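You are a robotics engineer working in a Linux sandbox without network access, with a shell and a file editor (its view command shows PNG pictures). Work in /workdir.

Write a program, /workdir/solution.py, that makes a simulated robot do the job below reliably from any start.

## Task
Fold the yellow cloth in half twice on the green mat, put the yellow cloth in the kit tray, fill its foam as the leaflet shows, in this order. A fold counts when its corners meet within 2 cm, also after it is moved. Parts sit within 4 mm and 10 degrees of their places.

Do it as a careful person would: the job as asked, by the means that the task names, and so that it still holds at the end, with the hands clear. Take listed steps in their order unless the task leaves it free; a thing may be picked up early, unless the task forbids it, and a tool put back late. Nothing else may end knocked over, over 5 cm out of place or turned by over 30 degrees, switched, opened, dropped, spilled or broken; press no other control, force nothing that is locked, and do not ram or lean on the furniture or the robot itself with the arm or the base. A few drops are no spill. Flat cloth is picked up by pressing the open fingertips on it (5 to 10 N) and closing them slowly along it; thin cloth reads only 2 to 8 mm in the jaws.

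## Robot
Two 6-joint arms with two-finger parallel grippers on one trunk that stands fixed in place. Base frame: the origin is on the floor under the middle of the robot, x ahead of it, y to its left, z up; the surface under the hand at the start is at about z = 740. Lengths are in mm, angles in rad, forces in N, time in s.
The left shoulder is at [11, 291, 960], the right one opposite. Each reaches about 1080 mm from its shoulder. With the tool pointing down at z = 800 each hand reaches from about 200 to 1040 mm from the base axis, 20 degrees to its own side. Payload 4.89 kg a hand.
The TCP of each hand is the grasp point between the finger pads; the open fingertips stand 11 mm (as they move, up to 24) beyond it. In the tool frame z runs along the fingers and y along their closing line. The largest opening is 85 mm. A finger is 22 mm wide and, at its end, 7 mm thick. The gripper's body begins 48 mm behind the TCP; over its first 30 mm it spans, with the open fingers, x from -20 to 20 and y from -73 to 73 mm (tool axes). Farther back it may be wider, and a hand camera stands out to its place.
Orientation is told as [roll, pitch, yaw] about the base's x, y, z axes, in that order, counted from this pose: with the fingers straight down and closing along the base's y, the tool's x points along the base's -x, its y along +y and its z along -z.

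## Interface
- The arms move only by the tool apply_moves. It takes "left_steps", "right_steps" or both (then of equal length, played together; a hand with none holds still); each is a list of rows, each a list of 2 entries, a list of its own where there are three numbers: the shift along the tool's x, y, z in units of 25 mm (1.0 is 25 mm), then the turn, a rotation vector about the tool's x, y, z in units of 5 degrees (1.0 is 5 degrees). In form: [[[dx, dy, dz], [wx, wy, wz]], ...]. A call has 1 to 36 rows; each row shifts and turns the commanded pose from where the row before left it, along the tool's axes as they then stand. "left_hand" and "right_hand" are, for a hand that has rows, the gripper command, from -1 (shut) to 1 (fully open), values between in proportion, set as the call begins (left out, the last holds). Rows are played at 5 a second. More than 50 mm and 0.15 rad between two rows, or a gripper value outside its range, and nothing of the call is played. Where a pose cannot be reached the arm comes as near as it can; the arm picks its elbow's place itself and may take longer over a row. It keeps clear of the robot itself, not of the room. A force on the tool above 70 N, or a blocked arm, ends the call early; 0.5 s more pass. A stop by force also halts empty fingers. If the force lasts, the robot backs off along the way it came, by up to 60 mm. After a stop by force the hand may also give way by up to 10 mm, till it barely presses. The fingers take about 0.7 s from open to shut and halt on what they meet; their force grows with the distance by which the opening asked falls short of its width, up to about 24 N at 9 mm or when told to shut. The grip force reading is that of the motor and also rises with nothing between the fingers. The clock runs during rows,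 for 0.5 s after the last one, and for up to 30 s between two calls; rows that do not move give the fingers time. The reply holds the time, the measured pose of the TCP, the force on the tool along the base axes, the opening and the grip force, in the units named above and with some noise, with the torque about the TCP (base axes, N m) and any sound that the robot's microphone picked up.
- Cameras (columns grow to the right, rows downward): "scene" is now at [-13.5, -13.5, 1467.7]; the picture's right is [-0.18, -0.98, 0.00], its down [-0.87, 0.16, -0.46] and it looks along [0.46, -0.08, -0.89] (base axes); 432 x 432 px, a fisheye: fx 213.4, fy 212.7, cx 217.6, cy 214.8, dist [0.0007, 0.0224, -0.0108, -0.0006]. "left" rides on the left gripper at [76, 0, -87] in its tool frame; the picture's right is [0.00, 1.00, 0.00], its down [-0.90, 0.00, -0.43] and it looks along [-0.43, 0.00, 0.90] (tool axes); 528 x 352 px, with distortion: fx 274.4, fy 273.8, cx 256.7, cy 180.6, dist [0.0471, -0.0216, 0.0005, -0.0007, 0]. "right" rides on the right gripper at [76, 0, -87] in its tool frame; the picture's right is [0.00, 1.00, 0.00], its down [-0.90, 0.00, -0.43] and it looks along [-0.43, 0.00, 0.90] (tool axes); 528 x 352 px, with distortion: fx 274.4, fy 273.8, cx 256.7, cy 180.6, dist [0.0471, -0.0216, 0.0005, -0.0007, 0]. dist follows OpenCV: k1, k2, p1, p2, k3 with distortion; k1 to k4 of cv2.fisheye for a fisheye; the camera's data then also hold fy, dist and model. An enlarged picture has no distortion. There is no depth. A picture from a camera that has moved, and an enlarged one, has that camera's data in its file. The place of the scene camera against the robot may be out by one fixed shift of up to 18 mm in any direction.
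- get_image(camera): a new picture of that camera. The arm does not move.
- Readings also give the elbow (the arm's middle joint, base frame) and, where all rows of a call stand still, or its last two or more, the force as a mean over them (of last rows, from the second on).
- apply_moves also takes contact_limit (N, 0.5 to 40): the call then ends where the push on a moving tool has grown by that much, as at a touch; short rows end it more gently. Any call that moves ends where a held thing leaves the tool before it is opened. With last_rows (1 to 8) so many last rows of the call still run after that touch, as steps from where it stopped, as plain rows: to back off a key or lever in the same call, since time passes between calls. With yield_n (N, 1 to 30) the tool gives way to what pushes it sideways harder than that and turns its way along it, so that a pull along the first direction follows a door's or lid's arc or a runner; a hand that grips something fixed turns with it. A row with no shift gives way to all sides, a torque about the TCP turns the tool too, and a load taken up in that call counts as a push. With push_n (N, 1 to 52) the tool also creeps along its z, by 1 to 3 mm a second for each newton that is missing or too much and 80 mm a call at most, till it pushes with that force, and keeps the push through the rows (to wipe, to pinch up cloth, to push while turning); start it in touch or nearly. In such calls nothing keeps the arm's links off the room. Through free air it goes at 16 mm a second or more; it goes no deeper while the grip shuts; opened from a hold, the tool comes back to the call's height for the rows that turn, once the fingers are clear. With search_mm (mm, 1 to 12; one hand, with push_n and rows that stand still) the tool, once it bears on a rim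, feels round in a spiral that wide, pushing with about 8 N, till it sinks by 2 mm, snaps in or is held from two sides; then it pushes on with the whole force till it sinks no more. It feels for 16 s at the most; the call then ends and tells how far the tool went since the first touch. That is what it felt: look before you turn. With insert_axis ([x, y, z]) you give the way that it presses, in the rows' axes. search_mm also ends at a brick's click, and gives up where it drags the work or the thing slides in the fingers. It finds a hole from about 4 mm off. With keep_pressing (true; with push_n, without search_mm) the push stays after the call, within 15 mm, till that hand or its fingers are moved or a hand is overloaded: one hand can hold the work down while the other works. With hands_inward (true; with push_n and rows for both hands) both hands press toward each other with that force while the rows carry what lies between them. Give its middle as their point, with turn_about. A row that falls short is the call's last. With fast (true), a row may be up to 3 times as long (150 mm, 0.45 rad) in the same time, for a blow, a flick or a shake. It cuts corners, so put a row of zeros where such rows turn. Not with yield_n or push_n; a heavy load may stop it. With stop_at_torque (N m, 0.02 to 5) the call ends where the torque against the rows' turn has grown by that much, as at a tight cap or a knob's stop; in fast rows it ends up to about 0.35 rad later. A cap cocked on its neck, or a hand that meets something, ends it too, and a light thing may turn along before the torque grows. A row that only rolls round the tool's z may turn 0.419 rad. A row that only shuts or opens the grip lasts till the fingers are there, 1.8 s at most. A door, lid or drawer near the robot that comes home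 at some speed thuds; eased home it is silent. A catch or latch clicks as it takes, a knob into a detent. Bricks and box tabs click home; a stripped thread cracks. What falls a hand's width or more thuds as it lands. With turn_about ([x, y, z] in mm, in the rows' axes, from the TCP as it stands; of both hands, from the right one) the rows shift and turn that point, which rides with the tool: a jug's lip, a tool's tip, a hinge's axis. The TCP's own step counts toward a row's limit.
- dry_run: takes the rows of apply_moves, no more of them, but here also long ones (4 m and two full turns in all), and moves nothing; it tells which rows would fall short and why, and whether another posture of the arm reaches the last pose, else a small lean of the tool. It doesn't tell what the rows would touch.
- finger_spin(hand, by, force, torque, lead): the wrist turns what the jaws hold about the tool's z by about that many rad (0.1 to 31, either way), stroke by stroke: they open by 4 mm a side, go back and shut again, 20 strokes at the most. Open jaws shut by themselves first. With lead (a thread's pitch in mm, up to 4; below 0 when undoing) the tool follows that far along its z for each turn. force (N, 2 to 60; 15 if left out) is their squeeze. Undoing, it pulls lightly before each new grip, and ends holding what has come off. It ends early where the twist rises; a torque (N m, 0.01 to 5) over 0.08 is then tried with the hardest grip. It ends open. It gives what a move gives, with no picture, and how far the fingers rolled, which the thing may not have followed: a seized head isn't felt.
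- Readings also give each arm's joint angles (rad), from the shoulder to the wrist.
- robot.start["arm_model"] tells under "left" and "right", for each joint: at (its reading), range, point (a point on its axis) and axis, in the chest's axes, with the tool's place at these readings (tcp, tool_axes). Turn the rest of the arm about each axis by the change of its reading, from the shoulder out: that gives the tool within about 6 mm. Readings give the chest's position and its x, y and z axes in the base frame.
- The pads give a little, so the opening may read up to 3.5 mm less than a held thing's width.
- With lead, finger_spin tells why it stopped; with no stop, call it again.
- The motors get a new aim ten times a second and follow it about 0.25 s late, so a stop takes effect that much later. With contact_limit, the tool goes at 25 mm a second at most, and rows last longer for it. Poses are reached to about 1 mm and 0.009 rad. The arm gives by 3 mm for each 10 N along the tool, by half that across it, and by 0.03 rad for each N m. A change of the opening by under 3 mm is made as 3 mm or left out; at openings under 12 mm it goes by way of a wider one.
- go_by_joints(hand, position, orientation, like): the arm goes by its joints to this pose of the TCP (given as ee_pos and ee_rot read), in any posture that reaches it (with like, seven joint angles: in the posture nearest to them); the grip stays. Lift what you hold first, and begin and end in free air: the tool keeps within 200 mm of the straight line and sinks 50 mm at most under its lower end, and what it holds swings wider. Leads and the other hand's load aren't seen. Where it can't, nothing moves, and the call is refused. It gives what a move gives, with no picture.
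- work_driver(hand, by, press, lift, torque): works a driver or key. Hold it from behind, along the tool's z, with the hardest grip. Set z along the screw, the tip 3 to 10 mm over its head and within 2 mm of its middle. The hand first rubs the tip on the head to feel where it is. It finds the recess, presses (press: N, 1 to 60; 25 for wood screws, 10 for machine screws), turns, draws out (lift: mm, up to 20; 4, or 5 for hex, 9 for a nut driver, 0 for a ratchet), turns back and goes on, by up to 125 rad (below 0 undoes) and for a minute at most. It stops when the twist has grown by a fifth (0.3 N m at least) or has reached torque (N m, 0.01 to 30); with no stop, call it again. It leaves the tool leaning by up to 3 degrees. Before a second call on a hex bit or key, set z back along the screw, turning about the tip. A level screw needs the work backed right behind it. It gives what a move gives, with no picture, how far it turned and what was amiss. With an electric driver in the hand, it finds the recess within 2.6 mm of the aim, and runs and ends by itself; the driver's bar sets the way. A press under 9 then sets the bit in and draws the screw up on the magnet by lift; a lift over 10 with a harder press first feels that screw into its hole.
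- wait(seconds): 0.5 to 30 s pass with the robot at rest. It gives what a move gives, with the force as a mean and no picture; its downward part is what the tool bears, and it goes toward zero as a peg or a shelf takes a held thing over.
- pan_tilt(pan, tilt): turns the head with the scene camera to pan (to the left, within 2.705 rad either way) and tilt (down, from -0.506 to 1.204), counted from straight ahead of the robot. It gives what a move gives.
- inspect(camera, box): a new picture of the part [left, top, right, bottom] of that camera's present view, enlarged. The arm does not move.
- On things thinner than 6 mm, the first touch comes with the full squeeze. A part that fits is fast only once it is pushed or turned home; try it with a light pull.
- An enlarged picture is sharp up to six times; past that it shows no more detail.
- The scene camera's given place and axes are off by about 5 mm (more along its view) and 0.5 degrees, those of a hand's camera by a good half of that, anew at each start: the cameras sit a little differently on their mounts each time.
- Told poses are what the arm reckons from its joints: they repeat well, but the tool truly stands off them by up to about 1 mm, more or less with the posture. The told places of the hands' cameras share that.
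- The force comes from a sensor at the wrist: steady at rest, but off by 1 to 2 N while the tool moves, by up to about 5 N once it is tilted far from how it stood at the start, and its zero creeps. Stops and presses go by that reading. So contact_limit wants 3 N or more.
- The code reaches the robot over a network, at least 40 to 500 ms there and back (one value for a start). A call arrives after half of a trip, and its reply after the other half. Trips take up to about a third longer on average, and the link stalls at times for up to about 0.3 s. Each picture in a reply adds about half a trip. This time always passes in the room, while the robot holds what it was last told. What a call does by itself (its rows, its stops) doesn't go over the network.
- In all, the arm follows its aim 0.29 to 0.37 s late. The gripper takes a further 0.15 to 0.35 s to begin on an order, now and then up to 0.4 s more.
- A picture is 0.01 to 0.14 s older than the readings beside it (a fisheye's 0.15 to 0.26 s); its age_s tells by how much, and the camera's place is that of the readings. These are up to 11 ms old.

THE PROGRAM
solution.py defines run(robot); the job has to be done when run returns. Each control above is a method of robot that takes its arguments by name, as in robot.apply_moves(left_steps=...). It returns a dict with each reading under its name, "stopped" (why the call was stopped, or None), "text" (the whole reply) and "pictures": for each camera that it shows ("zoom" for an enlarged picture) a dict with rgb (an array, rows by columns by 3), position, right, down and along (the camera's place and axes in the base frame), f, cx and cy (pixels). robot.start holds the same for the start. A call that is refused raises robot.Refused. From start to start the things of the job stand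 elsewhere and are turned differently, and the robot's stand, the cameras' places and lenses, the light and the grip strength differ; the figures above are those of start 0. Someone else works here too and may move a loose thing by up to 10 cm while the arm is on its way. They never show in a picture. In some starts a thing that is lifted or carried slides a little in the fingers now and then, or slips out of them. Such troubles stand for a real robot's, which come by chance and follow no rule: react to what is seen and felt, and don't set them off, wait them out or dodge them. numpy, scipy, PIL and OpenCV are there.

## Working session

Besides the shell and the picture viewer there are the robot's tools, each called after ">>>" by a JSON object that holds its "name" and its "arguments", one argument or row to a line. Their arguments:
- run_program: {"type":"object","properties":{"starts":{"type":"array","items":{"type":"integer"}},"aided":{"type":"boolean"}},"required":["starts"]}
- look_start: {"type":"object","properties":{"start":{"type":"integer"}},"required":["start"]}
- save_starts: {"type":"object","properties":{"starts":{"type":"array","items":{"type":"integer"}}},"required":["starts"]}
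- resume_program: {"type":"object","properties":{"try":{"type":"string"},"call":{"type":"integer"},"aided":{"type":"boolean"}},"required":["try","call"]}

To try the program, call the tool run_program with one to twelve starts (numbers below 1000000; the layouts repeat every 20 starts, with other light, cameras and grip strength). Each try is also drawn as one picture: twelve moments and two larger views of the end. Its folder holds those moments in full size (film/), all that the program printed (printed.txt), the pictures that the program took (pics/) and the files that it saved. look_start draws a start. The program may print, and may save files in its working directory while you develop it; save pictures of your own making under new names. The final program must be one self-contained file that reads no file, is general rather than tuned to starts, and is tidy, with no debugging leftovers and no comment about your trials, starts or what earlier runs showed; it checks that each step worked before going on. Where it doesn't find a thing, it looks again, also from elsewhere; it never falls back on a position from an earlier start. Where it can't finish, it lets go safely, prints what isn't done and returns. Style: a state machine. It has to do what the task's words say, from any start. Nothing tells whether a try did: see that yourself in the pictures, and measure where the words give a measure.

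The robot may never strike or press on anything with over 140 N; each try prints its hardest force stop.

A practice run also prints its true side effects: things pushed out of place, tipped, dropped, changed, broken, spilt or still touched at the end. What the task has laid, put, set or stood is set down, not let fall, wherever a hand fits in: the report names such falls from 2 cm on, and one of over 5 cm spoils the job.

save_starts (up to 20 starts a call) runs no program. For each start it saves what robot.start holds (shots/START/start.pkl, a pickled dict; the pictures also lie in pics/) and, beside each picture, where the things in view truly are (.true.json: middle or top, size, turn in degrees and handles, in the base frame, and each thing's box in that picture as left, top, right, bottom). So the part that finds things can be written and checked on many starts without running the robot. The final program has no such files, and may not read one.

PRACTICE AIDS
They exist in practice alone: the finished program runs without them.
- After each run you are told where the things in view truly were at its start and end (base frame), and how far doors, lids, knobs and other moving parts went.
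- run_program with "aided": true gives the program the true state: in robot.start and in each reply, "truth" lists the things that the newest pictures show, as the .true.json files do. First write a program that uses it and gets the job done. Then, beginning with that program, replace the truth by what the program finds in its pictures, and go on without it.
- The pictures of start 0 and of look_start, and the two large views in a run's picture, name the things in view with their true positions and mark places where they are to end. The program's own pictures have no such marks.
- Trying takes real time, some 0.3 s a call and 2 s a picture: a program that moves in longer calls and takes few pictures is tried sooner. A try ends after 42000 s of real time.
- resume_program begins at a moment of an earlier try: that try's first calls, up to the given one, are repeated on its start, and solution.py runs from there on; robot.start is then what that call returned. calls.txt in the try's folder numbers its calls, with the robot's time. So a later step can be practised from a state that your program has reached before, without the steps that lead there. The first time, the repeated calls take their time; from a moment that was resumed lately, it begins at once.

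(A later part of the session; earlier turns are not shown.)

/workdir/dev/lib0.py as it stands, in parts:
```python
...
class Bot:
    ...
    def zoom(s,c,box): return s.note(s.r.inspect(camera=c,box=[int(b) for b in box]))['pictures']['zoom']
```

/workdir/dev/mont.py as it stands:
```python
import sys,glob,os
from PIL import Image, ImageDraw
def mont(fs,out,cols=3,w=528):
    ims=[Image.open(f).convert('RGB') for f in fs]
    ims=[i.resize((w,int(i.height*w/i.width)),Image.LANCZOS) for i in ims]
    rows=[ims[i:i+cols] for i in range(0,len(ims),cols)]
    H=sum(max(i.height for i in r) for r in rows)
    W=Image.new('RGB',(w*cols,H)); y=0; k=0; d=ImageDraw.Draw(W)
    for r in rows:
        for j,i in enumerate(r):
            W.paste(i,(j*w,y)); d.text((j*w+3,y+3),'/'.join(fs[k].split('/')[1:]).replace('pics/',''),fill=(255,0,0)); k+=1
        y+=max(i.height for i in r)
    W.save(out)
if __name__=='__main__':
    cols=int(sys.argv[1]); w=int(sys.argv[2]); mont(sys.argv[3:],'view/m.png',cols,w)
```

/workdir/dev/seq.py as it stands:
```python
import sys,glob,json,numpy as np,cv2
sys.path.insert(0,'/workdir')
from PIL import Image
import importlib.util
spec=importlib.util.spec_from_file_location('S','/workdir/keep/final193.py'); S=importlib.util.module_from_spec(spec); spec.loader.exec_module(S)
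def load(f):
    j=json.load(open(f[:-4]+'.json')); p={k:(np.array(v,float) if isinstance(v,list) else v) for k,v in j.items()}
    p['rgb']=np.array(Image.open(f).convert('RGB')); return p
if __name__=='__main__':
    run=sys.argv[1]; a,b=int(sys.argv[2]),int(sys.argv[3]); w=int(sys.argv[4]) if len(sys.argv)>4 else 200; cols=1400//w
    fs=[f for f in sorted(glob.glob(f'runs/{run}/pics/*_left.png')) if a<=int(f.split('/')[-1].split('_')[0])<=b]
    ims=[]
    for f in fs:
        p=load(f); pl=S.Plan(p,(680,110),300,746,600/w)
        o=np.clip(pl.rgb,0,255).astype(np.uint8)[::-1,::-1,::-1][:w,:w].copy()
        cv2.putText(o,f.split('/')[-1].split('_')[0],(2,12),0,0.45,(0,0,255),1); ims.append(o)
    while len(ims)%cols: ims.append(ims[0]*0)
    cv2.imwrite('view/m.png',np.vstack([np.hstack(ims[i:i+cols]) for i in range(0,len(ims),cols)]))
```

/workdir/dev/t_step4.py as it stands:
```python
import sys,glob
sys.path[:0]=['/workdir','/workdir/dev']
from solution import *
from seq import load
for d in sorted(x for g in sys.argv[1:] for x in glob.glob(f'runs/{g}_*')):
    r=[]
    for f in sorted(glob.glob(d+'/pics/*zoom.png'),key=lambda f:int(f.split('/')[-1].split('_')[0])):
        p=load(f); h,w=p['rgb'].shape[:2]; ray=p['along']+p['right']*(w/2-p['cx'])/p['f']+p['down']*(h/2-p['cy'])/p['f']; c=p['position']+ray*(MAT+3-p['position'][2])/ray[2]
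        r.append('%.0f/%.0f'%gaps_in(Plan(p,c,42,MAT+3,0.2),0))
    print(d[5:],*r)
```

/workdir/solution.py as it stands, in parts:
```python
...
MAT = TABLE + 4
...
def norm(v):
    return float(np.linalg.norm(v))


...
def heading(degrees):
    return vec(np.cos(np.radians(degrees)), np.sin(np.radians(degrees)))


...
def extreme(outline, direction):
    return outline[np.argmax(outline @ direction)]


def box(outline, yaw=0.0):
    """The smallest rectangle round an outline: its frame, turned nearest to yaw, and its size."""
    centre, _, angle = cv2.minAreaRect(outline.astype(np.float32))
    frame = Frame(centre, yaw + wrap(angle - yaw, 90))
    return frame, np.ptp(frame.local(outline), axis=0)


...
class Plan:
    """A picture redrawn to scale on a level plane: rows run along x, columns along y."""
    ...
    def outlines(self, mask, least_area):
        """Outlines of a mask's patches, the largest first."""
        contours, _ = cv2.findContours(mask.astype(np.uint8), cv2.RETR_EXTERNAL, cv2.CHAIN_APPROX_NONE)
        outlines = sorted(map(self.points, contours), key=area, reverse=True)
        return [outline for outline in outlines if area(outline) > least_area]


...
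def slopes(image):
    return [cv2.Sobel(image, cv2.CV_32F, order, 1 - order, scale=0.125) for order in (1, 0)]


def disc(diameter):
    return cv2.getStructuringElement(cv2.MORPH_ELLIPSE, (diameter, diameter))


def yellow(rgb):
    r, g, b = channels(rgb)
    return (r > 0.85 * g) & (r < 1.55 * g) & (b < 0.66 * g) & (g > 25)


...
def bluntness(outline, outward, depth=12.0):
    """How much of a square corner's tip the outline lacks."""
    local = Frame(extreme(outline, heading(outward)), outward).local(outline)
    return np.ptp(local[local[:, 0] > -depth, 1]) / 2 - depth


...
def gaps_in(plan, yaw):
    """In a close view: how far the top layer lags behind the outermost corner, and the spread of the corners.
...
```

>>> {"name": "run_program", "arguments": {
  "starts": [203,211,192,193,194,195,196,197,198,199,222,223],
  "aided": false
}}

```text
start 203: the program ran to its end; ended at 875 s after 416 calls; force stops 0; side effects: none; picture: runs/219_start203/film.png
truly, at the start (base frame, mm): yellow cloth middle [759.0, 264.0, 759.0], its own corners [[721.0, 332.0, 761.0], [681.0, 264.0, 745.0], [849.0, 171.0, 746.0], [891.0, 317.0, 745.0]], 32% lying open; green mat top [725.0, 180.0, 744.0], turned 90.0 degrees; kit tray top [630.0, -190.0, 744.0], turned -90.0 degrees; blue spray bottle middle [647.0, -431.0, 789.0], turned -131.0 degrees; red primer bottle middle [664.0, -379.0, 774.0], turned -6.0 degrees; green wax tube middle [808.0, -374.0, 780.0], turned 58.0 degrees; pocket squeegee middle [559.0, -345.0, 789.0], turned -90.0 degrees; felt block middle [470.0, -422.0, 770.0], turned -134.0 degrees; kit tray middle [680.0, -190.0, 755.0], turned -90.0 degrees
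truly, at the end (base frame, mm): yellow cloth middle [626.0, -190.0, 748.0], its own corners [[695.0, -124.0, 745.0], [696.0, -120.0, 749.0], [695.0, -119.0, 748.0], [696.0, -120.0, 746.0]], 26% lying open; green mat top [725.0, 180.0, 744.0], turned 90.0 degrees; kit tray top [630.0, -190.0, 744.0], turned -90.0 degrees; blue spray bottle middle [801.0, -128.0, 793.0], turned -176.0 degrees; red primer bottle middle [801.0, -191.0, 778.0], turned 53.0 degrees; green wax tube middle [802.0, -250.0, 784.0], turned 29.0 degrees; pocket squeegee middle [755.0, -141.0, 789.0], turned -90.0 degrees; felt block middle [752.0, -238.0, 774.0], turned -90.0 degrees; kit tray middle [680.0, -190.0, 755.0], turned -90.0 degrees; wax tin middle [480.0, 735.0, 748.0], turned -100.0 degrees; brush middle [580.0, 745.0, 749.0], turned -96.0 degrees
The kit is packed.

start 211: the program ran to its end; ended at 695 s after 385 calls; force stops 0; side effects: none; picture: runs/219_start211/film.png
truly, at the start (base frame, mm): yellow cloth middle [712.0, 269.0, 760.0], its own corners [[697.0, 321.0, 745.0], [642.0, 254.0, 745.0], [825.0, 234.0, 745.0], [802.0, 373.0, 745.0]], 31% lying open; green mat top [725.0, 180.0, 744.0], turned 90.0 degrees; kit tray top [630.0, -190.0, 744.0], turned -90.0 degrees; blue spray bottle middle [753.0, -392.0, 789.0], turned 173.0 degrees; red primer bottle middle [735.0, -325.0, 774.0], turned 180.0 degrees; green wax tube middle [492.0, -222.0, 780.0], turned -61.0 degrees; pocket squeegee middle [559.0, -345.0, 789.0], turned -90.0 degrees; felt block middle [501.0, -460.0, 770.0], turned -5.0 degrees
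truly, at the end (base frame, mm): yellow cloth middle [625.0, -193.0, 748.0], its own corners [[699.0, -132.0, 745.0], [700.0, -127.0, 749.0], [696.0, -125.0, 749.0], [695.0, -126.0, 746.0]], 26% lying open; green mat top [725.0, 180.0, 744.0], turned 90.0 degrees; kit tray top [630.0, -190.0, 744.0], turned -90.0 degrees; blue spray bottle middle [803.0, -128.0, 793.0], turned 173.0 degrees; red primer bottle middle [802.0, -189.0, 778.0], turned 120.0 degrees; green wax tube middle [802.0, -249.0, 784.0], turned -93.0 degrees; pocket squeegee middle [752.0, -140.0, 789.0], turned -90.0 degrees; felt block middle [752.0, -238.0, 774.0], turned 90.0 degrees; kit tray middle [680.0, -190.0, 755.0], turned -90.0 degrees; wax tin middle [480.0, 735.0, 748.0], turned -100.0 degrees; brush middle [580.0, 745.0, 749.0], turned -96.0 degrees
The kit is packed.

start 192: the program ran to its end; ended at 727 s after 362 calls; force stops 0; side effects: none; picture: runs/219_start192/film.png
truly, at the start (base frame, mm): yellow cloth middle [701.0, 238.0, 763.0], its own corners [[696.0, 281.0, 745.0], [611.0, 266.0, 745.0], [772.0, 154.0, 745.0], [843.0, 282.0, 746.0]], 33% lying open; green mat top [675.0, 180.0, 744.0], turned 90.0 degrees; kit tray top [580.0, -190.0, 744.0], turned -90.0 degrees; blue spray bottle middle [337.0, -281.0, 789.0], turned 79.0 degrees; red primer bottle middle [458.0, -436.0, 774.0], turned 142.0 degrees; green wax tube middle [650.0, -427.0, 780.0], turned 102.0 degrees; pocket squeegee middle [509.0, -345.0, 789.0], turned -90.0 degrees; felt block middle [695.0, -379.0, 770.0], turned -166.0 degrees; kit tray middle [630.0, -190.0, 755.0], turned -90.0 degrees
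truly, at the end (base frame, mm): yellow cloth middle [579.0, -192.0, 748.0], its own corners [[648.0, -124.0, 745.0], [649.0, -122.0, 748.0], [647.0, -121.0, 746.0], [645.0, -118.0, 745.0]], 25% lying open; green mat top [675.0, 180.0, 744.0], turned 90.0 degrees; kit tray top [580.0, -189.0, 744.0], turned -90.0 degrees; blue spray bottle middle [752.0, -127.0, 793.0], turned 78.0 degrees; red primer bottle middle [753.0, -189.0, 778.0], turned -143.0 degrees; green wax tube middle [752.0, -249.0, 784.0], turned 42.0 degrees; pocket squeegee middle [705.0, -140.0, 789.0], turned -90.0 degrees; felt block middle [702.0, -238.0, 774.0], turned -90.0 degrees; kit tray middle [630.0, -189.0, 755.0], turned -90.0 degrees; cleaning kit leaflet middle [902.0, -343.0, 873.0], turned -91.0 degrees; brush middle [530.0, 745.0, 749.0], turned -96.0 degrees; wax tin middle [430.0, 735.0, 748.0], turned -100.0 degrees
The kit is packed.

start 193: the program ran to its end; ended at 715 s after 357 calls; force stops 0; side effects: none; picture: runs/219_start193/film.png
truly, at the start (base frame, mm): yellow cloth middle [730.0, 157.0, 758.0], its own corners [[719.0, 199.0, 748.0], [652.0, 179.0, 745.0], [799.0, 52.0, 746.0], [872.0, 191.0, 746.0]], 34% lying open; kit tray top [630.0, -190.0, 744.0], turned -90.0 degrees; blue spray bottle middle [454.0, -323.0, 789.0], turned 55.0 degrees; red primer bottle middle [794.0, -337.0, 774.0], turned -56.0 degrees; green wax tube middle [622.0, -387.0, 780.0], turned 159.0 degrees; pocket squeegee middle [559.0, -345.0, 789.0], turned -90.0 degrees; felt block middle [703.0, -481.0, 770.0], turned -176.0 degrees; kit tray middle [680.0, -190.0, 755.0], turned -90.0 degrees; cleaning kit leaflet middle [976.0, -302.0, 873.0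], turned -92.0 degrees
truly, at the end (base frame, mm): yellow cloth middle [627.0, -194.0, 748.0], its own corners [[697.0, -129.0, 745.0], [700.0, -128.0, 747.0], [696.0, -123.0, 747.0], [696.0, -124.0, 745.0]], 27% lying open; green mat top [725.0, 180.0, 744.0], turned 90.0 degrees; kit tray top [630.0, -190.0, 744.0], turned -90.0 degrees; blue spray bottle middle [802.0, -128.0, 793.0], turned 55.0 degrees; red primer bottle middle [802.0, -190.0, 778.0], turned -115.0 degrees; green wax tube middle [803.0, -251.0, 784.0], turned 130.0 degrees; pocket squeegee middle [751.0, -141.0, 789.0], turned -90.0 degrees; felt block middle [752.0, -239.0, 774.0], turned -89.0 degrees; kit tray middle [680.0, -190.0, 755.0], turned -90.0 degrees; wax tin middle [480.0, 735.0, 748.0], turned -100.0 degrees; brush middle [580.0, 745.0, 749.0], turned -96.0 degrees
The kit is packed.

start 194: the program ran to its end; ended at 703 s after 377 calls; force stops 0; side effects: none; picture: runs/219_start194/film.png
truly, at the start (base frame, mm): yellow cloth middle [714.0, 109.0, 760.0], its own corners [[697.0, 148.0, 745.0], [634.0, 105.0, 745.0], [799.0, 46.0, 745.0], [840.0, 180.0, 751.0]], 30% lying open; green mat top [675.0, 80.0, 744.0], turned 90.0 degrees; kit tray top [580.0, -290.0, 744.0], turned -90.0 degrees; blue spray bottle middle [605.0, -432.0, 789.0], turned -65.0 degrees; red primer bottle middle [592.0, -530.0, 774.0], turned -5.0 degrees; green wax tube middle [385.0, -352.0, 780.0], turned -111.0 degrees; pocket squeegee middle [509.0, -445.0, 789.0], turned -90.0 degrees; felt block middle [701.0, -470.0, 770.0], turned -167.0 degrees; kit tray middle [630.0, -290.0, 755.0], turned -90.0 degrees
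truly, at the end (base frame, mm): yellow cloth middle [577.0, -290.0, 748.0], its own corners [[647.0, -224.0, 745.0], [648.0, -223.0, 748.0], [645.0, -219.0, 746.0], [642.0, -216.0, 745.0]], 25% lying open; green mat top [675.0, 80.0, 744.0], turned 90.0 degrees; kit tray top [580.0, -289.0, 744.0], turned -90.0 degrees; blue spray bottle middle [751.0, -227.0, 793.0], turned -64.0 degrees; green wax tube middle [753.0, -348.0, 784.0], turned -145.0 degrees; pocket squeegee middle [705.0, -240.0, 789.0], turned -90.0 degrees; felt block middle [703.0, -338.0, 774.0], turned -90.0 degrees; kit tray middle [630.0, -289.0, 755.0], turned -90.0 degrees; brush middle [530.0, 645.0, 749.0], turned -96.0 degrees; wax tin middle [430.0, 635.0, 748.0], turned -100.0 degrees; red pack middle [335.0, 645.0, 748.0], turned -87.0 degrees; cleaning kit leaflet middle [908.0, -405.0, 873.0], turned -90.0 degrees
The kit is packed.

start 195: the program ran to its end; ended at 879 s after 454 calls; force stops 0; side effects: none; picture: runs/219_start195/film.png
truly, at the start (base frame, mm): yellow cloth middle [758.0, 174.0, 758.0], its own corners [[750.0, 235.0, 745.0], [679.0, 204.0, 745.0], [842.0, 91.0, 745.0], [882.0, 226.0, 746.0]], 36% lying open; green mat top [725.0, 80.0, 744.0], turned 90.0 degrees; kit tray top [630.0, -290.0, 744.0], turned -90.0 degrees; blue spray bottle middle [612.0, -525.0, 789.0], turned -91.0 degrees; red primer bottle middle [650.0, -459.0, 774.0], turned -43.0 degrees; green wax tube middle [695.0, -547.0, 780.0], turned 94.0 degrees; pocket squeegee middle [559.0, -445.0, 789.0], turned -90.0 degrees; felt block middle [394.0, -405.0, 770.0], turned -21.0 degrees; kit tray middle [680.0, -290.0, 755.0], turned -90.0 degrees
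truly, at the end (base frame, mm): yellow cloth middle [627.0, -291.0, 748.0], its own corners [[696.0, -223.0, 745.0], [693.0, -218.0, 753.0], [696.0, -217.0, 752.0], [695.0, -219.0, 747.0]], 25% lying open; green mat top [725.0, 80.0, 744.0], turned 90.0 degrees; kit tray top [630.0, -290.0, 744.0], turned -90.0 degrees; blue spray bottle middle [801.0, -227.0, 793.0], turned -91.0 degrees; green wax tube middle [803.0, -348.0, 784.0], turned 16.0 degrees; pocket squeegee middle [753.0, -240.0, 789.0], turned 90.0 degrees; felt block middle [753.0, -338.0, 774.0], turned -89.0 degrees; kit tray middle [680.0, -290.0, 755.0], turned -90.0 degrees; wax tin middle [480.0, 635.0, 748.0], turned -100.0 degrees; brush middle [580.0, 645.0, 749.0], turned -96.0 degrees; red pack middle [385.0, 645.0, 748.0], turned -87.0 degrees; mailer right inner wall middle [440.0, 746.0, 741.0], turned to 0.0 degrees (shut 90.0, open 0.0)
truly, parts that move: mailer right inner wall turns from 90 (shut) to 0 (open) degrees: 0 at the start, 0 to 0 on the way, 0 at the end
fill: stopped in row 5 (right hand): the held thing left the tool; the commanded pose is now the measured one
The kit is packed.

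start 196: the program ran to its end; ended at 740 s after 365 calls; force stops 0; side effects: none; picture: runs/219_start196/film.png
truly, at the start (base frame, mm): yellow cloth middle [672.0, 248.0, 761.0], its own corners [[585.0, 332.0, 750.0], [595.0, 262.0, 745.0], [746.0, 146.0, 746.0], [799.0, 307.0, 746.0]], 31% lying open; green mat top [725.0, 180.0, 744.0], turned 90.0 degrees; kit tray top [630.0, -190.0, 744.0], turned -90.0 degrees; blue spray bottle middle [810.0, -337.0, 789.0], turned 128.0 degrees; red primer bottle middle [773.0, -403.0, 774.0], turned 47.0 degrees; green wax tube middle [622.0, -375.0, 780.0], turned -115.0 degrees; pocket squeegee middle [559.0, -345.0, 789.0], turned -90.0 degrees; felt block middle [704.0, -355.0, 770.0], turned -51.0 degrees; kit tray middle [680.0, -190.0, 755.0], turned -90.0 degrees; cleaning kit leaflet middle [984.0, -285.0, 873.0], turned -90.0 degrees
truly, at the end (base frame, mm): yellow cloth middle [627.0, -194.0, 748.0], its own corners [[698.0, -129.0, 745.0], [699.0, -130.0, 748.0], [696.0, -121.0, 746.0], [695.0, -123.0, 745.0]], 26% lying open; green mat top [725.0, 180.0, 744.0], turned 90.0 degrees; kit tray top [630.0, -190.0, 744.0], turned -90.0 degrees; blue spray bottle middle [802.0, -128.0, 793.0], turned 128.0 degrees; red primer bottle middle [801.0, -190.0, 778.0], turned -13.0 degrees; green wax tube middle [802.0, -250.0, 784.0], turned -144.0 degrees; pocket squeegee middle [754.0, -141.0, 789.0], turned 90.0 degrees; felt block middle [752.0, -239.0, 774.0], turned -89.0 degrees; kit tray middle [680.0, -190.0, 755.0], turned -90.0 degrees; wax tin middle [480.0, 735.0, 748.0], turned -100.0 degrees; brush middle [580.0, 745.0, 749.0], turned -96.0 degrees
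The kit is packed.

start 197: the program ran to its end; ended at 728 s after 388 calls; force stops 0; side effects: none; picture: runs/219_start197/film.png
truly, at the start (base frame, mm): yellow cloth middle [732.0, 137.0, 756.0], its own corners [[722.0, 174.0, 745.0], [654.0, 142.0, 745.0], [838.0, 77.0, 745.0], [859.0, 221.0, 745.0]], 36% lying open; green mat top [675.0, 130.0, 744.0], turned 90.0 degrees; kit tray top [580.0, -240.0, 744.0], turned -90.0 degrees; blue spray bottle middle [757.0, -464.0, 789.0], turned 79.0 degrees; red primer bottle middle [721.0, -409.0, 774.0], turned -75.0 degrees; green wax tube middle [643.0, -397.0, 780.0], turned 21.0 degrees; pocket squeegee middle [509.0, -395.0, 789.0], turned -90.0 degrees; felt block middle [614.0, -513.0, 770.0], turned -19.0 degrees; cleaning kit leaflet middle [926.0, -373.0, 873.0], turned -90.0 degrees; kit tray middle [630.0, -240.0, 755.0], turned -90.0 degrees
truly, at the end (base frame, mm): yellow cloth middle [577.0, -235.0, 748.0], its own corners [[646.0, -169.0, 745.0], [633.0, -175.0, 751.0], [643.0, -158.0, 747.0], [642.0, -163.0, 746.0]], 26% lying open; green mat top [675.0, 130.0, 744.0], turned 90.0 degrees; kit tray top [580.0, -240.0, 744.0], turned -90.0 degrees; blue spray bottle middle [753.0, -178.0, 793.0], turned 98.0 degrees; red primer bottle middle [751.0, -239.0, 778.0], turned -135.0 degrees; green wax tube middle [752.0, -299.0, 784.0], turned -6.0 degrees; pocket squeegee middle [704.0, -190.0, 789.0], turned -90.0 degrees; felt block middle [702.0, -288.0, 774.0], turned 91.0 degrees; kit tray middle [630.0, -240.0, 755.0], turned -90.0 degrees; brush middle [530.0, 695.0, 749.0], turned -96.0 degrees; wax tin middle [430.0, 685.0, 748.0], turned -100.0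 degrees; red pack middle [335.0, 695.0, 748.0], turned -87.0 degrees; cleaning kit leaflet middle [926.0, -373.0, 873.0], turned -90.0 degrees
The kit is packed.

start 198: the program ran to its end; ended at 906 s after 454 calls; force stops 0; side effects: none; picture: runs/219_start198/film.png
truly, at the start (base frame, mm): yellow cloth middle [769.0, 206.0, 760.0], its own corners [[748.0, 249.0, 751.0], [694.0, 212.0, 745.0], [862.0, 117.0, 746.0], [885.0, 272.0, 745.0]], 29% lying open; green mat top [725.0, 130.0, 744.0], turned 90.0 degrees; kit tray top [630.0, -240.0, 744.0], turned -90.0 degrees; blue spray bottle middle [773.0, -467.0, 789.0], turned -32.0 degrees; red primer bottle middle [655.0, -404.0, 774.0], turned -2.0 degrees; green wax tube middle [609.0, -531.0, 780.0], turned -107.0 degrees; pocket squeegee middle [559.0, -395.0, 789.0], turned -90.0 degrees; felt block middle [771.0, -387.0, 770.0], turned 23.0 degrees; kit tray middle [680.0, -240.0, 755.0], turned -90.0 degrees
truly, at the end (base frame, mm): yellow cloth middle [626.0, -241.0, 748.0], its own corners [[695.0, -176.0, 745.0], [692.0, -172.0, 760.0], [693.0, -169.0, 747.0], [693.0, -169.0, 745.0]], 26% lying open; green mat top [725.0, 130.0, 744.0], turned 90.0 degrees; kit tray top [630.0, -240.0, 744.0], turned -90.0 degrees; blue spray bottle middle [802.0, -177.0, 793.0], turned -62.0 degrees; red primer bottle middle [802.0, -240.0, 778.0], turned -61.0 degrees; green wax tube middle [802.0, -300.0, 784.0], turned 162.0 degrees; pocket squeegee middle [751.0, -190.0, 789.0], turned 90.0 degrees; felt block middle [752.0, -288.0, 774.0], turned 90.0 degrees; kit tray middle [680.0, -240.0, 755.0], turned -90.0 degrees; wax tin middle [480.0, 685.0, 748.0],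 turned -100.0 degrees; brush middle [580.0, 695.0, 749.0], turned -96.0 degrees; red pack middle [385.0, 695.0, 748.0], turned -87.0 degrees
The kit is packed.

start 199: the program ran to its end; ended at 755 s after 416 calls; force stops 0; side effects: none; picture: runs/219_start199/film.png
truly, at the start (base frame, mm): yellow cloth middle [769.0, 277.0, 758.0], its own corners [[729.0, 314.0, 745.0], [698.0, 250.0, 745.0], [883.0, 256.0, 746.0], [849.0, 394.0, 745.0]], 32% lying open; green mat top [725.0, 180.0, 744.0], turned 90.0 degrees; kit tray top [630.0, -190.0, 744.0], turned -90.0 degrees; blue spray bottle middle [684.0, -444.0, 789.0], turned -6.0 degrees; red primer bottle middle [615.0, -348.0, 774.0], turned 95.0 degrees; green wax tube middle [792.0, -429.0, 780.0], turned -177.0 degrees; pocket squeegee middle [559.0, -345.0, 789.0], turned -90.0 degrees; felt block middle [740.0, -362.0, 770.0], turned -123.0 degrees; kit tray middle [680.0, -190.0, 755.0], turned -90.0 degrees; cleaning kit leaflet middle [961.0, -319.0, 873.0], turned -89.0 degrees
truly, at the end (base frame, mm): yellow cloth middle [626.0, -188.0, 748.0], its own corners [[694.0, -123.0, 745.0], [699.0, -119.0, 746.0], [693.0, -113.0, 746.0], [692.0, -118.0, 745.0]], 27% lying open; green mat top [725.0, 180.0, 744.0], turned 90.0 degrees; kit tray top [630.0, -190.0, 744.0], turned -90.0 degrees; blue spray bottle middle [802.0, -127.0, 793.0], turned 68.0 degrees; red primer bottle middle [803.0, -189.0, 778.0], turned 155.0 degrees; green wax tube middle [803.0, -250.0, 784.0], turned -118.0 degrees; pocket squeegee middle [754.0, -140.0, 789.0], turned -90.0 degrees; felt block middle [752.0, -239.0, 774.0], turned -91.0 degrees; kit tray middle [680.0, -190.0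, 755.0], turned -90.0 degrees; wax tin middle [480.0, 735.0, 748.0], turned -100.0 degrees; brush middle [580.0, 745.0, 749.0], turned -96.0 degrees
The kit is packed.

start 222: the program ran to its end; ended at 923 s after 453 calls; force stops 0; side effects: none; picture: runs/219_start222/film.png
truly, at the start (base frame, mm): yellow cloth middle [790.0, 171.0, 758.0], its own corners [[770.0, 222.0, 749.0], [709.0, 186.0, 745.0], [861.0, 68.0, 745.0], [906.0, 219.0, 746.0]], 37% lying open; green mat top [725.0, 180.0, 744.0], turned 90.0 degrees; kit tray top [630.0, -190.0, 744.0], turned -90.0 degrees; blue spray bottle middle [625.0, -347.0, 789.0], turned 179.0 degrees; red primer bottle middle [770.0, -385.0, 774.0], turned 57.0 degrees; green wax tube middle [443.0, -239.0, 780.0], turned 16.0 degrees; pocket squeegee middle [559.0, -345.0, 789.0], turned -90.0 degrees; felt block middle [676.0, -472.0, 770.0], turned -126.0 degrees; kit tray middle [680.0, -190.0, 755.0], turned -90.0 degrees; cleaning kit leaflet middle [959.0, -293.0, 873.0], turned -88.0 degrees
truly, at the end (base frame, mm): yellow cloth middle [625.0, -191.0, 748.0], its own corners [[696.0, -127.0, 745.0], [699.0, -123.0, 747.0], [694.0, -119.0, 746.0], [695.0, -123.0, 746.0]], 27% lying open; green mat top [725.0, 180.0, 744.0], turned 90.0 degrees; kit tray top [630.0, -190.0, 744.0], turned -90.0 degrees; blue spray bottle middle [802.0, -129.0, 793.0], turned -157.0 degrees; red primer bottle middle [802.0, -189.0, 778.0], turned 117.0 degrees; green wax tube middle [801.0, -249.0, 784.0], turned 47.0 degrees; pocket squeegee middle [752.0, -141.0, 789.0], turned -91.0 degrees; felt block middle [751.0, -238.0, 774.0], turned -91.0 degrees; kit tray middle [680.0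, -190.0, 755.0], turned -90.0 degrees; wax tin middle [480.0, 735.0, 748.0], turned -100.0 degrees; brush middle [580.0, 745.0, 749.0], turned -96.0 degrees
fill: stopped in row 5 (right hand): the held thing left the tool; the commanded pose is now the measured one
The kit is packed.

start 223: the program ran to its end; ended at 1484 s after 777 calls; force stops 0; side effects: none; picture: runs/219_start223/film.png
truly, at the start (base frame, mm): yellow cloth middle [759.0, 264.0, 759.0], its own corners [[720.0, 332.0, 761.0], [681.0, 265.0, 745.0], [849.0, 172.0, 746.0], [891.0, 317.0, 745.0]], 32% lying open; green mat top [725.0, 180.0, 744.0], turned 90.0 degrees; kit tray top [630.0, -190.0, 744.0], turned -90.0 degrees; blue spray bottle middle [647.0, -430.0, 789.0], turned -131.0 degrees; red primer bottle middle [664.0, -379.0, 774.0], turned -6.0 degrees; green wax tube middle [808.0, -373.0, 780.0], turned 58.0 degrees; pocket squeegee middle [559.0, -345.0, 789.0], turned -90.0 degrees; felt block middle [470.0, -422.0, 770.0], turned -134.0 degrees; kit tray middle [680.0, -190.0, 755.0], turned -90.0 degrees; cleaning kit leaflet middle [984.0, -285.0, 873.0], turned -90.0 degrees
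truly, at the end (base frame, mm): yellow cloth middle [624.0, -193.0, 749.0], its own corners [[694.0, -127.0, 758.0], [694.0, -125.0, 757.0], [698.0, -124.0, 746.0], [697.0, -135.0, 746.0]], 26% lying open; green mat top [725.0, 180.0, 744.0], turned 90.0 degrees; kit tray top [630.0, -190.0, 744.0], turned -90.0 degrees; blue spray bottle middle [803.0, -127.0, 793.0], turned -177.0 degrees; red primer bottle middle [802.0, -190.0, 778.0], turned 54.0 degrees; green wax tube middle [803.0, -249.0, 784.0], turned 87.0 degrees; pocket squeegee middle [752.0, -140.0, 789.0], turned 90.0 degrees; felt block middle [753.0, -239.0, 774.0], turned -91.0 degrees; kit tray middle [680.0, -190.0, 755.0], turned -90.0 degrees; wax tin middle [480.0, 735.0, 748.0], turned -100.0 degrees; brush middle [580.0, 745.0, 749.0], turned -96.0 degrees
stow: the cloth does not lie folded
The kit is packed.
```

```bash
cd /workdir; python3 dev/t_step4.py 219; last(){ ls runs/219_start$1/pics/*_right.png | sort -V | tail -2 | head -1; }; ls runs/219_start223/pics | grep png | sort -V | tr '\n' ' '; python3 dev/mont.py 3 528 $(ls runs/219_start197/pics/*zoom*png | sort -V) $(last 194) $(last 195)
```

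```text
219_start192 14/14 10/7 10/13 5/0 5/7
219_start193 23/28 6/7 7/9 4/7 4/7
219_start194 18/0 8/11 12/16 7/11 7/11
219_start195 21/0 4/0 9/1 8/0 8/0
219_start196 15/17 7/11 2/0 5/0 5/1
219_start197 18/0 12/7 12/0 15/0 13/1 12/0 12/0
219_start198 19/0 11/0 12/0 14/0 9/0 9/0
219_start199 7/17 6/8 9/11 5/8 5/8
219_start203 13/0 7/0 6/0 3/0 3/0
219_start211 21/20 12/11 7/7 7/0 4/0 2/0
219_start222 7/7 4/0 8/10 4/7 5/7
219_start223 19/0 6/0 10/0 5/0 8/12 5/14 11/0 7/0 13/0 8/0 10/0
000_left.png 000_right.png 000_scene.png 003_scene.png 006_left.png 010_left.png 014_left.png 017_left.png 021_left.png 025_right.png 029_right.png 032_right.png 036_right.png 040_left.png 043_scene.png 046_right.png 050_left.png 053_left.png 068_left.png 098_left.png 114_left.png 129_left.png 133_left.png 161_left.png 164_left.png 189_left.png 205_left.png 209_left.png 270_left.png 273_left.png 274_zoom.png 286_left.png 289_left.png 290_zoom.png 293_right.png 297_left.png 315_left.png 321_left.png 324_left.png 325_zoom.png 337_left.png 340_left.png 341_zoom.png 361_left.png 368_left.png 371_left.png 372_zoom.png 383_left.png 387_left.png 388_zoom.png 403_left.png 410_left.png 415_left.png 437_left.png 440_left.png 463_left.png 466_left.png 490_left.png 493_left.png 517_left.png 520_left.png 543_left.png 557_left.png 560_left.png 618_left.png 621_left.png 622_zoom.png 633_left.png 636_left.png 637_zoom.png 640_right.png 644_left.png 662_left.png 671_right.png 674_right.png 677_right.png 678_zoom.png 689_right.png 692_right.png 693_zoom.png 696_right.png 699_right.png 702_right.png 705_right.png 708_right.png 712_right.png 715_right.png 718_right.png 729_right.png 732_right.png 735_right.png 738_right.png 741_right.png 753_right.png 756_right.png 759_right.png 762_right.png 765_right.png 776_right.png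 779_right.png 782_right.png 786_right.png 789_right.png 801_right.png 804_right.png 807_right.png 810_right.png 813_right.png 825_right.png 828_right.png 831_right.png 834_right.png 835_zoom.png 
```

View /workdir/view/m.png

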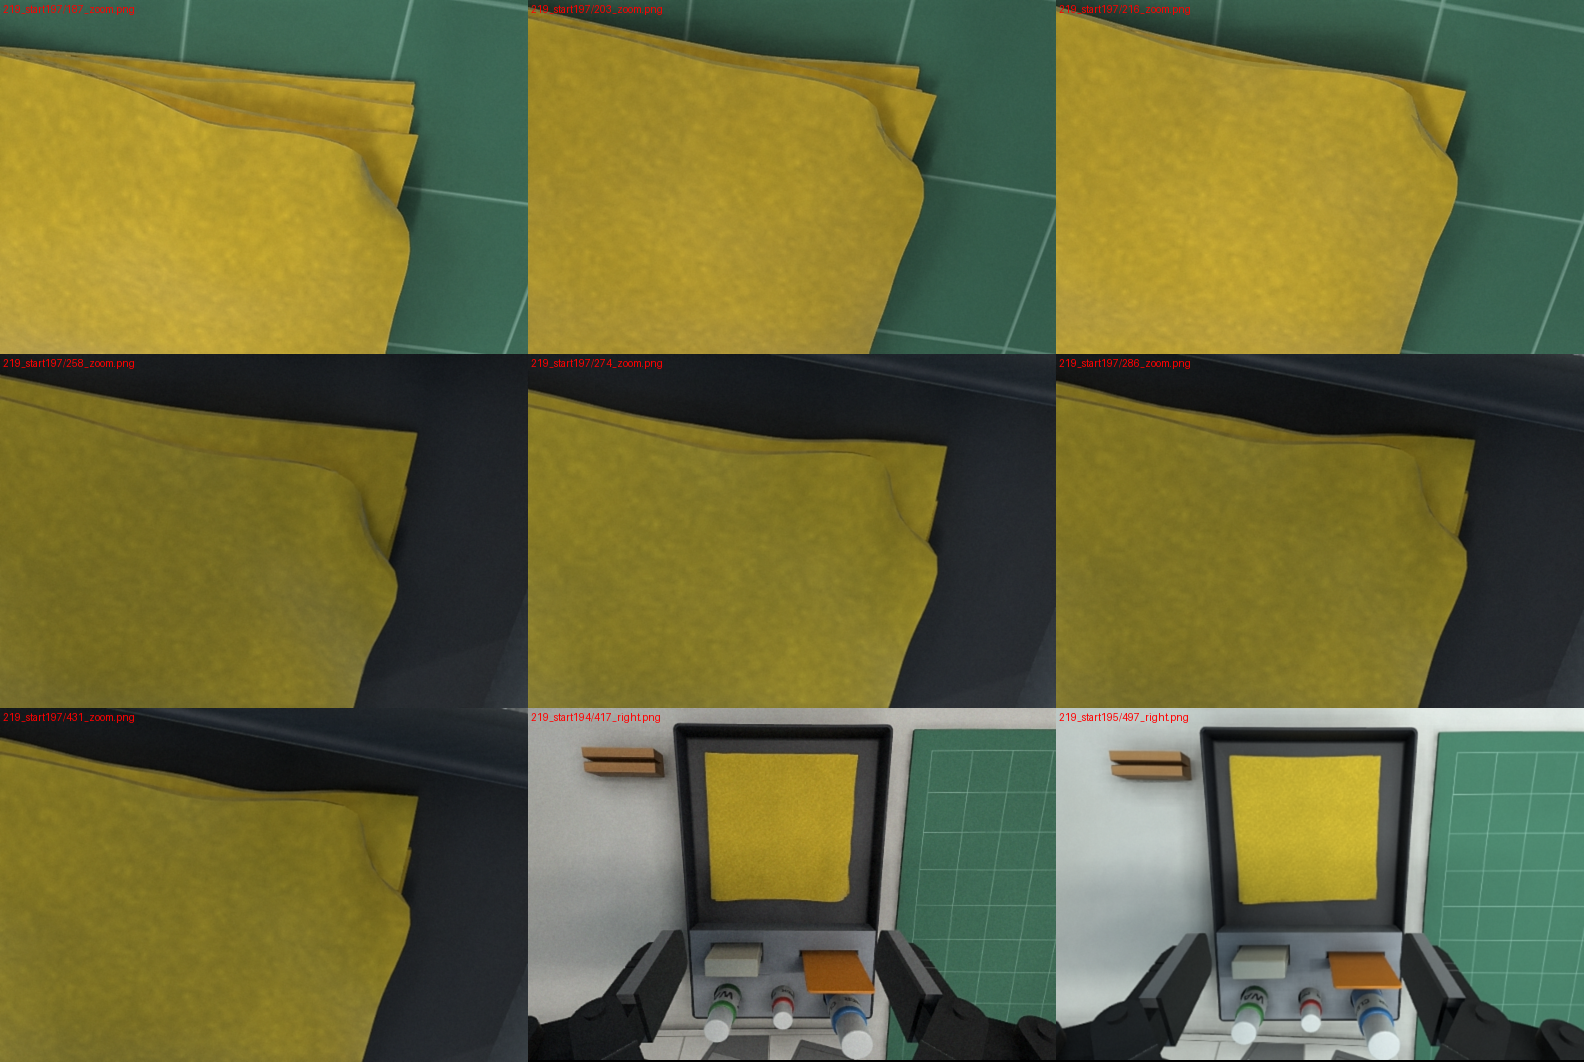

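```bash
cd /workdir && cat dev/prefold.py; cat > dev/t_ear.py <<'E'
import sys,glob,os
sys.path[:0]=['/workdir','/workdir/dev']
from solution import *
from seq import load
num=lambda f:int(os.path.basename(f).split('_')[0])
for d in sorted(x for g in sys.argv[1:] for x in glob.glob(f'runs/{g}_*')):
    fs=sorted(glob.glob(d+'/pics/*.png'),key=num)
    for a,b,z in zip(fs,fs[1:],fs[3:]):
        if num(b)-num(a)>50 and 'left' in a and 'zoom' in z:
            pl=Plan(load(a),(660,90),300,MAT+2); o=pl.outlines(yellow(pl.rgb),5000)[0]; fr,size=box(o)
            print(d[5:],num(a),'NL NR FR FL',[round(float(bluntness(o,fr.yaw+t)),1) for t in (135,225,315,45)],'NR',extreme(o,heading(fr.yaw+225)).round())
E
python3 dev/t_ear.py 177 180 188 193 194 206 218 219 | awk '{v=$8; gsub(/[,\[]/,"",v); print v, $0}' | sort -n | cut -d' ' -f2- | awk '{print}' > /tmp/ear.txt; wc -l /tmp/ear.txt; tail -32 /tmp/ear.txt; echo NL; awk '{v=$7; gsub(/[,\[]/,"",v); print v}' /tmp/ear.txt | sort -n | tail -8 | tr '\n' ' '
```

```text
# pre-fold pictures of runs (the left picture before a jump of >= 50 numbers that leads to a zoom)
import sys,glob,os,re
def prefolds(d):
    fs=sorted(f for f in glob.glob(d+'/pics/*.png'))
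    n=[int(os.path.basename(f).split('_')[0]) for f in fs]
    o=sorted(range(len(fs)),key=lambda i:n[i]); fs=[fs[i] for i in o]; n=[n[i] for i in o]
    return [fs[i] for i in range(len(fs)-4) if n[i+1]-n[i]>=45 and any('zoom' in f for f in fs[i+2:i+5])]
if __name__=='__main__':
    for g in sys.argv[1:]:
        for d in sorted(glob.glob(f'runs/{g}*')): print(*prefolds(d))
96 /tmp/ear.txt
177_start61 124 NL NR FR FL [2.8, 6.9, 0.6, 1.0] NR [526. 113.]
193_start134 112 NL NR FR FL [1.2, 6.9, 2.3, 1.2] NR [495. -41.]
188_start121 126 NL NR FR FL [1.8, 7.1, 2.5, 2.5] NR [529.  59.]
206_start182 951 NL NR FR FL [2.9, 7.1, 1.1, 1.8] NR [524. -50.]
219_start211 136 NL NR FR FL [0.5, 7.3, 4.1, 1.2] NR [529.  88.]
193_start133 119 NL NR FR FL [1.1, 7.4, 3.9, 3.2] NR [537.  67.]
194_start166 255 NL NR FR FL [1.8, 7.4, 1.1, 4.6] NR [ 540. -121.]
206_start180 134 NL NR FR FL [1.8, 7.4, 0.4, 1.8] NR [542.  72.]
218_start203 204 NL NR FR FL [3.9, 7.4, 3.2, 2.5] NR [526. -38.]
219_start203 179 NL NR FR FL [3.9, 7.4, 3.9, 1.8] NR [516. -45.]
219_start222 202 NL NR FR FL [3.9, 7.4, 3.2, 0.4] NR [514.  84.]
177_start62 362 NL NR FR FL [2.5, 7.5, 1.8, 8.9] NR [499.  19.]
180_start90 100 NL NR FR FL [1.5, 7.5, 0.8, 3.3] NR [ 547. -108.]
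218_start201 210 NL NR FR FL [1.1, 7.5, 3.6, 1.1] NR [543. -48.]
218_start211 134 NL NR FR FL [1.8, 7.5, 1.1, 2.2] NR [534.  63.]
194_start144 181 NL NR FR FL [5.0, 7.8, 4.3, 1.8] NR [471. -45.]
177_start69 102 NL NR FR FL [1.9, 7.9, 1.2, 1.2] NR [498. -73.]
180_start89 100 NL NR FR FL [2.2, 7.9, 3.6, 1.5] NR [491. -75.]
194_start145 106 NL NR FR FL [2.3, 8.0, 2.6, 1.2] NR [504. -80.]
218_start207 130 NL NR FR FL [0.9, 8.1, 2.7, 2.7] NR [552. -55.]
177_start66 196 NL NR FR FL [1.8, 8.2, 2.5, 3.2] NR [557. -13.]
194_start162 216 NL NR FR FL [1.8, 8.5, 1.8, 1.8] NR [500.  75.]
177_start67 121 NL NR FR FL [1.8, 8.6, -0.3, 1.8] NR [568. -11.]
206_start186 184 NL NR FR FL [1.8, 8.9, 0.4, 1.8] NR [530. -99.]
194_start157 104 NL NR FR FL [1.4, 9.6, 2.1, 1.4] NR [454. -98.]
218_start205 102 NL NR FR FL [2.2, 9.9, 4.6, 1.1] NR [492. -69.]
206_start183 181 NL NR FR FL [4.6, 10.3, 1.8, 2.5] NR [521. -47.]
219_start223 209 NL NR FR FL [2.2, 10.3, 3.2, 0.7] NR [533. -63.]
193_start140 118 NL NR FR FL [2.5, 10.6, 0.4, 2.5] NR [545. -27.]
218_start200 119 NL NR FR FL [0.7, 10.7, 1.5, 1.8] NR [531. -46.]
180_start91 239 NL NR FR FL [0.4, 11.3, 2.5, 4.6] NR [505. -57.]
219_start198 212 NL NR FR FL [3.6, 12.0, 2.1, 0.7] NR [514. -79.]
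NL
4.6 4.6 4.7 5.0 5.0 5.0 5.3 6.0 
```

```bash
cd /workdir; cmp solution.py keep/final219.py && echo is219; grep 219_start197 /tmp/ear.txt; ls runs/219_start197/pics | grep png | sort -V | sed -n 15,30p | tr '\n' ' '; P=runs/219_start223/pics; python3 dev/mont.py 3 528 $(python3 dev/prefold.py 219_start197) $P/387_left.png $P/410_left.png $P/415_left.png $P/437_left.png $P/831_right.png
```

```text
is219
219_start197 120 NL NR FR FL [1.0, 6.0, 0.6, 3.5] NR [521. -33.]
043_scene.png 046_right.png 050_left.png 053_left.png 083_left.png 101_left.png 117_left.png 120_left.png 183_left.png 186_left.png 187_zoom.png 199_left.png 202_left.png 203_zoom.png 212_left.png 215_left.png 
```

View /workdir/view/m.png

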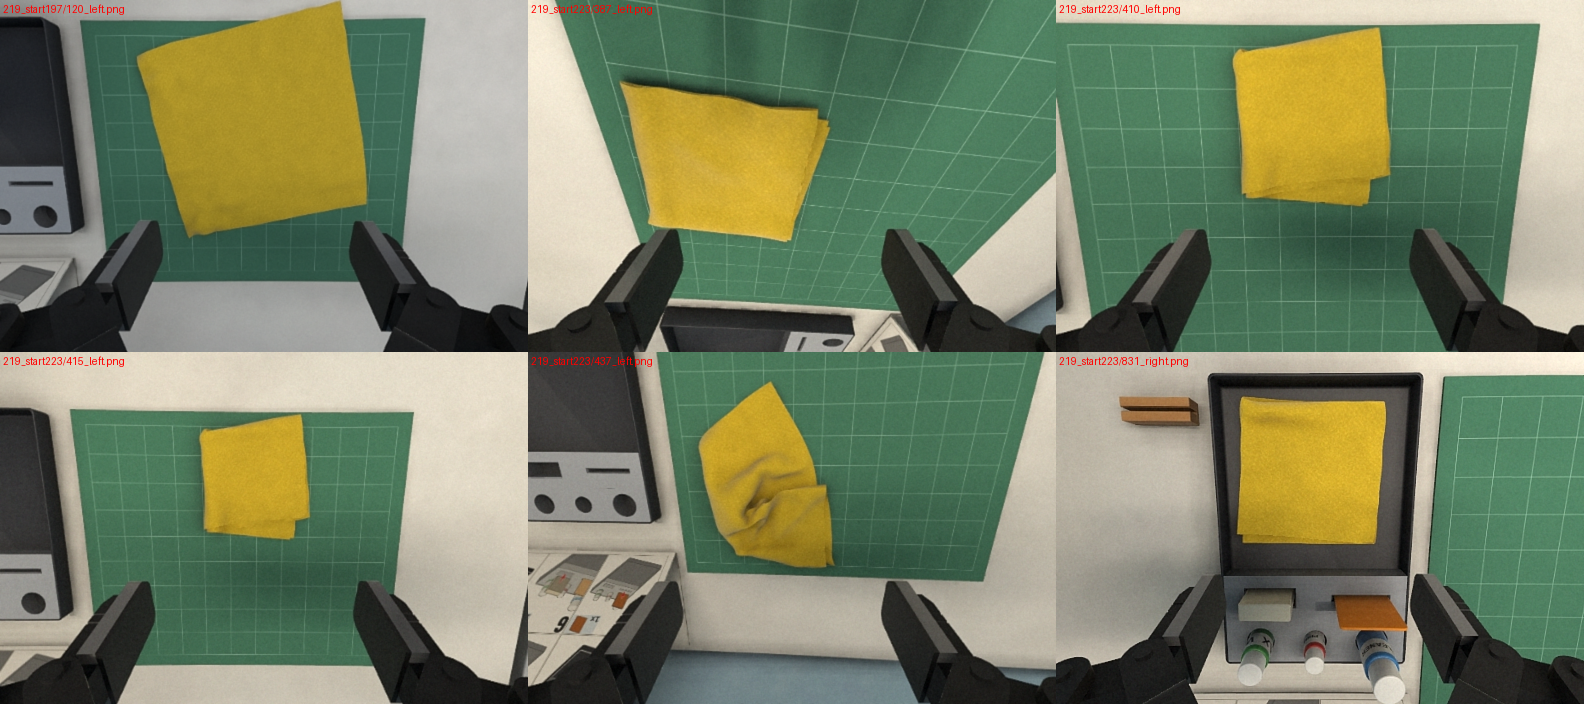

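```bash
cd /workdir && cat > dev/t_ear2.py <<'E'
import sys,glob,os,pickle
sys.path[:0]=['/workdir','/workdir/dev']
from solution import *
from seq import load
from multiprocessing import Pool
def meas(p):
    h,w=p['rgb'].shape[:2]; ray=p['along']+p['right']*(w/2-p['cx'])/p['f']+p['down']*(h/2-p['cy'])/p['f']; c=p['position']+ray*(MAT+3-p['position'][2])/ray[2]
    plan=Plan(p,c,42,MAT+3,0.2); yaw=0
    cloth = yellow(plan.rgb) & plan.seen
    outlines = plan.outlines(cloth, 400)
    grey = np.log(plan.rgb[..., :2].sum(2) + 20)
    any_edge = np.hypot(*slopes(cv2.GaussianBlur(grey, (0, 0), 2)))
    side_edge = np.abs(slopes(cv2.GaussianBlur(grey, (0, 0), 1.5, sigmaY=6))[0])
    hem_line = np.abs(cv2.Sobel(cv2.GaussianBlur(grey, (0, 0), 6, sigmaY=1.2), cv2.CV_32F, 0, 2, ksize=5))
    smooth = [edge < times * np.median(edge[cloth]) for edge, times in ((any_edge, 3.5), (side_edge, 5), (hem_line, 5))]
    tops = plan.outlines(cv2.morphologyEx(np.uint8(cloth & np.all(smooth, 0)), cv2.MORPH_OPEN, disc(31)), 200)
    lag,sp=gaps_in(plan,0)
    return lag,sp,bluntness(tops[0],45,8.0)
def one(d):
    fs=sorted(glob.glob(d+'/pics/*zoom.png'),key=lambda f:int(f.split('/')[-1].split('_')[0]))
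    if fs: return (d[5:],*meas(load(fs[-1])))
def aided(f):
    q=pickle.load(open(f,'rb')); p=q['pic']
    if 'close_up' not in q['where'] or 'dist' in p: return
    C=np.array(q['truth']['yellow cloth']['own_corners'])
    try: return (f[5:-4],*meas(p),max(norm(a-b) for a in C for b in C))
    except IndexError: return
if __name__=='__main__':
    cv2.setNumThreads(1)
    with Pool(4) as P:
        R=[r for r in P.map(one,sorted(x for g in '177 180 188 193 194 206 218 219'.split() for x in glob.glob(f'runs/{g}_*'))) if r]
        D=[f for f in pickle.load(open('data/steps2.pkl','rb')) if f[5:8] in('176','179','182','187')]
        A=[r for r in P.map(aided,D) if r]
    print(len(R))
    for r in sorted(R,key=lambda r:-r[1]-r[3])[:16]: print(r[0],'lag %.1f spread %.1f blunt %.1f'%r[1:],'sum %.1f'%(r[1]+r[3]))
    print(len(A))
    for r in sorted([r for r in A if r[1]<14 and r[2]<18],key=lambda r:-r[1]-r[3])[:22]: print(r[0],'lag %.1f spread %.1f blunt %.1f true %.1f'%r[1:],'sum %.1f'%(r[1]+r[3]))
E
time python3 dev/t_ear2.py
```

```text
91
188_start127 lag 12.1 spread 0.6 blunt 11.4 sum 23.5
219_start197 lag 12.3 spread 0.0 blunt 11.2 sum 23.5
218_start207 lag 12.2 spread 0.0 blunt 11.2 sum 23.4
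180_start90 lag 13.8 spread 0.6 blunt 9.5 sum 23.4
177_start67 lag 11.1 spread 0.6 blunt 9.7 sum 20.8
180_start97 lag 12.0 spread 0.0 blunt 8.7 sum 20.6
177_start68 lag 11.9 spread 8.0 blunt 6.8 sum 18.8
177_start63 lag 10.9 spread 0.0 blunt 6.4 sum 17.2
180_start95 lag 10.4 spread 6.8 blunt 6.3 sum 16.6
206_start186 lag 10.9 spread 4.8 blunt 5.7 sum 16.6
177_start66 lag 8.9 spread 16.1 blunt 7.6 sum 16.4
180_start91 lag 7.1 spread 20.7 blunt 9.3 sum 16.4
177_start60 lag 9.7 spread 0.0 blunt 5.9 sum 15.7
219_start223 lag 9.7 spread 0.0 blunt 5.7 sum 15.4
193_start131 lag 9.1 spread 0.6 blunt 5.2 sum 14.3
180_start94 lag 6.5 spread 8.7 blunt 7.6 sum 14.1
210
187_start111/p192 lag 13.3 spread 0.0 blunt 10.5 true 14.8 sum 23.8
187_start111/p261 lag 12.4 spread 0.0 blunt 11.1 true 14.0 sum 23.5
187_start111/p246 lag 12.5 spread 0.0 blunt 10.8 true 14.0 sum 23.3
179_start75/p151 lag 13.9 spread 0.0 blunt 8.1 true 10.9 sum 22.0
179_start73/p225 lag 11.0 spread 0.0 blunt 10.0 true 8.4 sum 21.0
176_start39/p217 lag 11.8 spread 15.5 blunt 9.1 true 18.9 sum 20.9
176_start26/p256 lag 12.9 spread 0.0 blunt 8.0 true 10.8 sum 20.9
182_start51/p214 lag 12.4 spread 9.4 blunt 8.3 true 18.8 sum 20.7
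176_start37/p140 lag 11.6 spread 0.0 blunt 7.6 true 10.4 sum 19.1
187_start107/p172 lag 7.0 spread 0.0 blunt 12.1 true 19.4 sum 19.1
176_start26/p268 lag 10.3 spread 0.0 blunt 8.5 true 8.1 sum 18.9
187_start108/p145 lag 13.9 spread 17.9 blunt 4.7 true 16.2 sum 18.6
176_start31/p169 lag 10.0 spread 0.0 blunt 8.5 true 8.7 sum 18.5
179_start65/p145 lag 12.1 spread 0.0 blunt 6.3 true 13.2 sum 18.4
182_start51/p176 lag 7.8 spread 0.0 blunt 10.5 true 29.9 sum 18.3
176_start31/p207 lag 12.5 spread 0.0 blunt 5.6 true 12.8 sum 18.2
176_start34/p194 lag 9.3 spread 0.6 blunt 8.8 true 11.2 sum 18.1
176_start31/p219 lag 10.0 spread 0.0 blunt 8.0 true 7.8 sum 18.0
179_start68/p233 lag 12.1 spread 14.2 blunt 5.7 true 12.0 sum 17.8
176_start23/p281 lag 11.1 spread 0.0 blunt 6.7 true 14.4 sum 17.8
187_start105/p145 lag 10.9 spread 0.0 blunt 6.9 true 12.4 sum 17.8
179_start29/p137 lag 11.2 spread 0.0 blunt 6.6 true 17.5 sum 17.8
real	0m11.411s
user	0m17.700s
sys	0m2.440s
```

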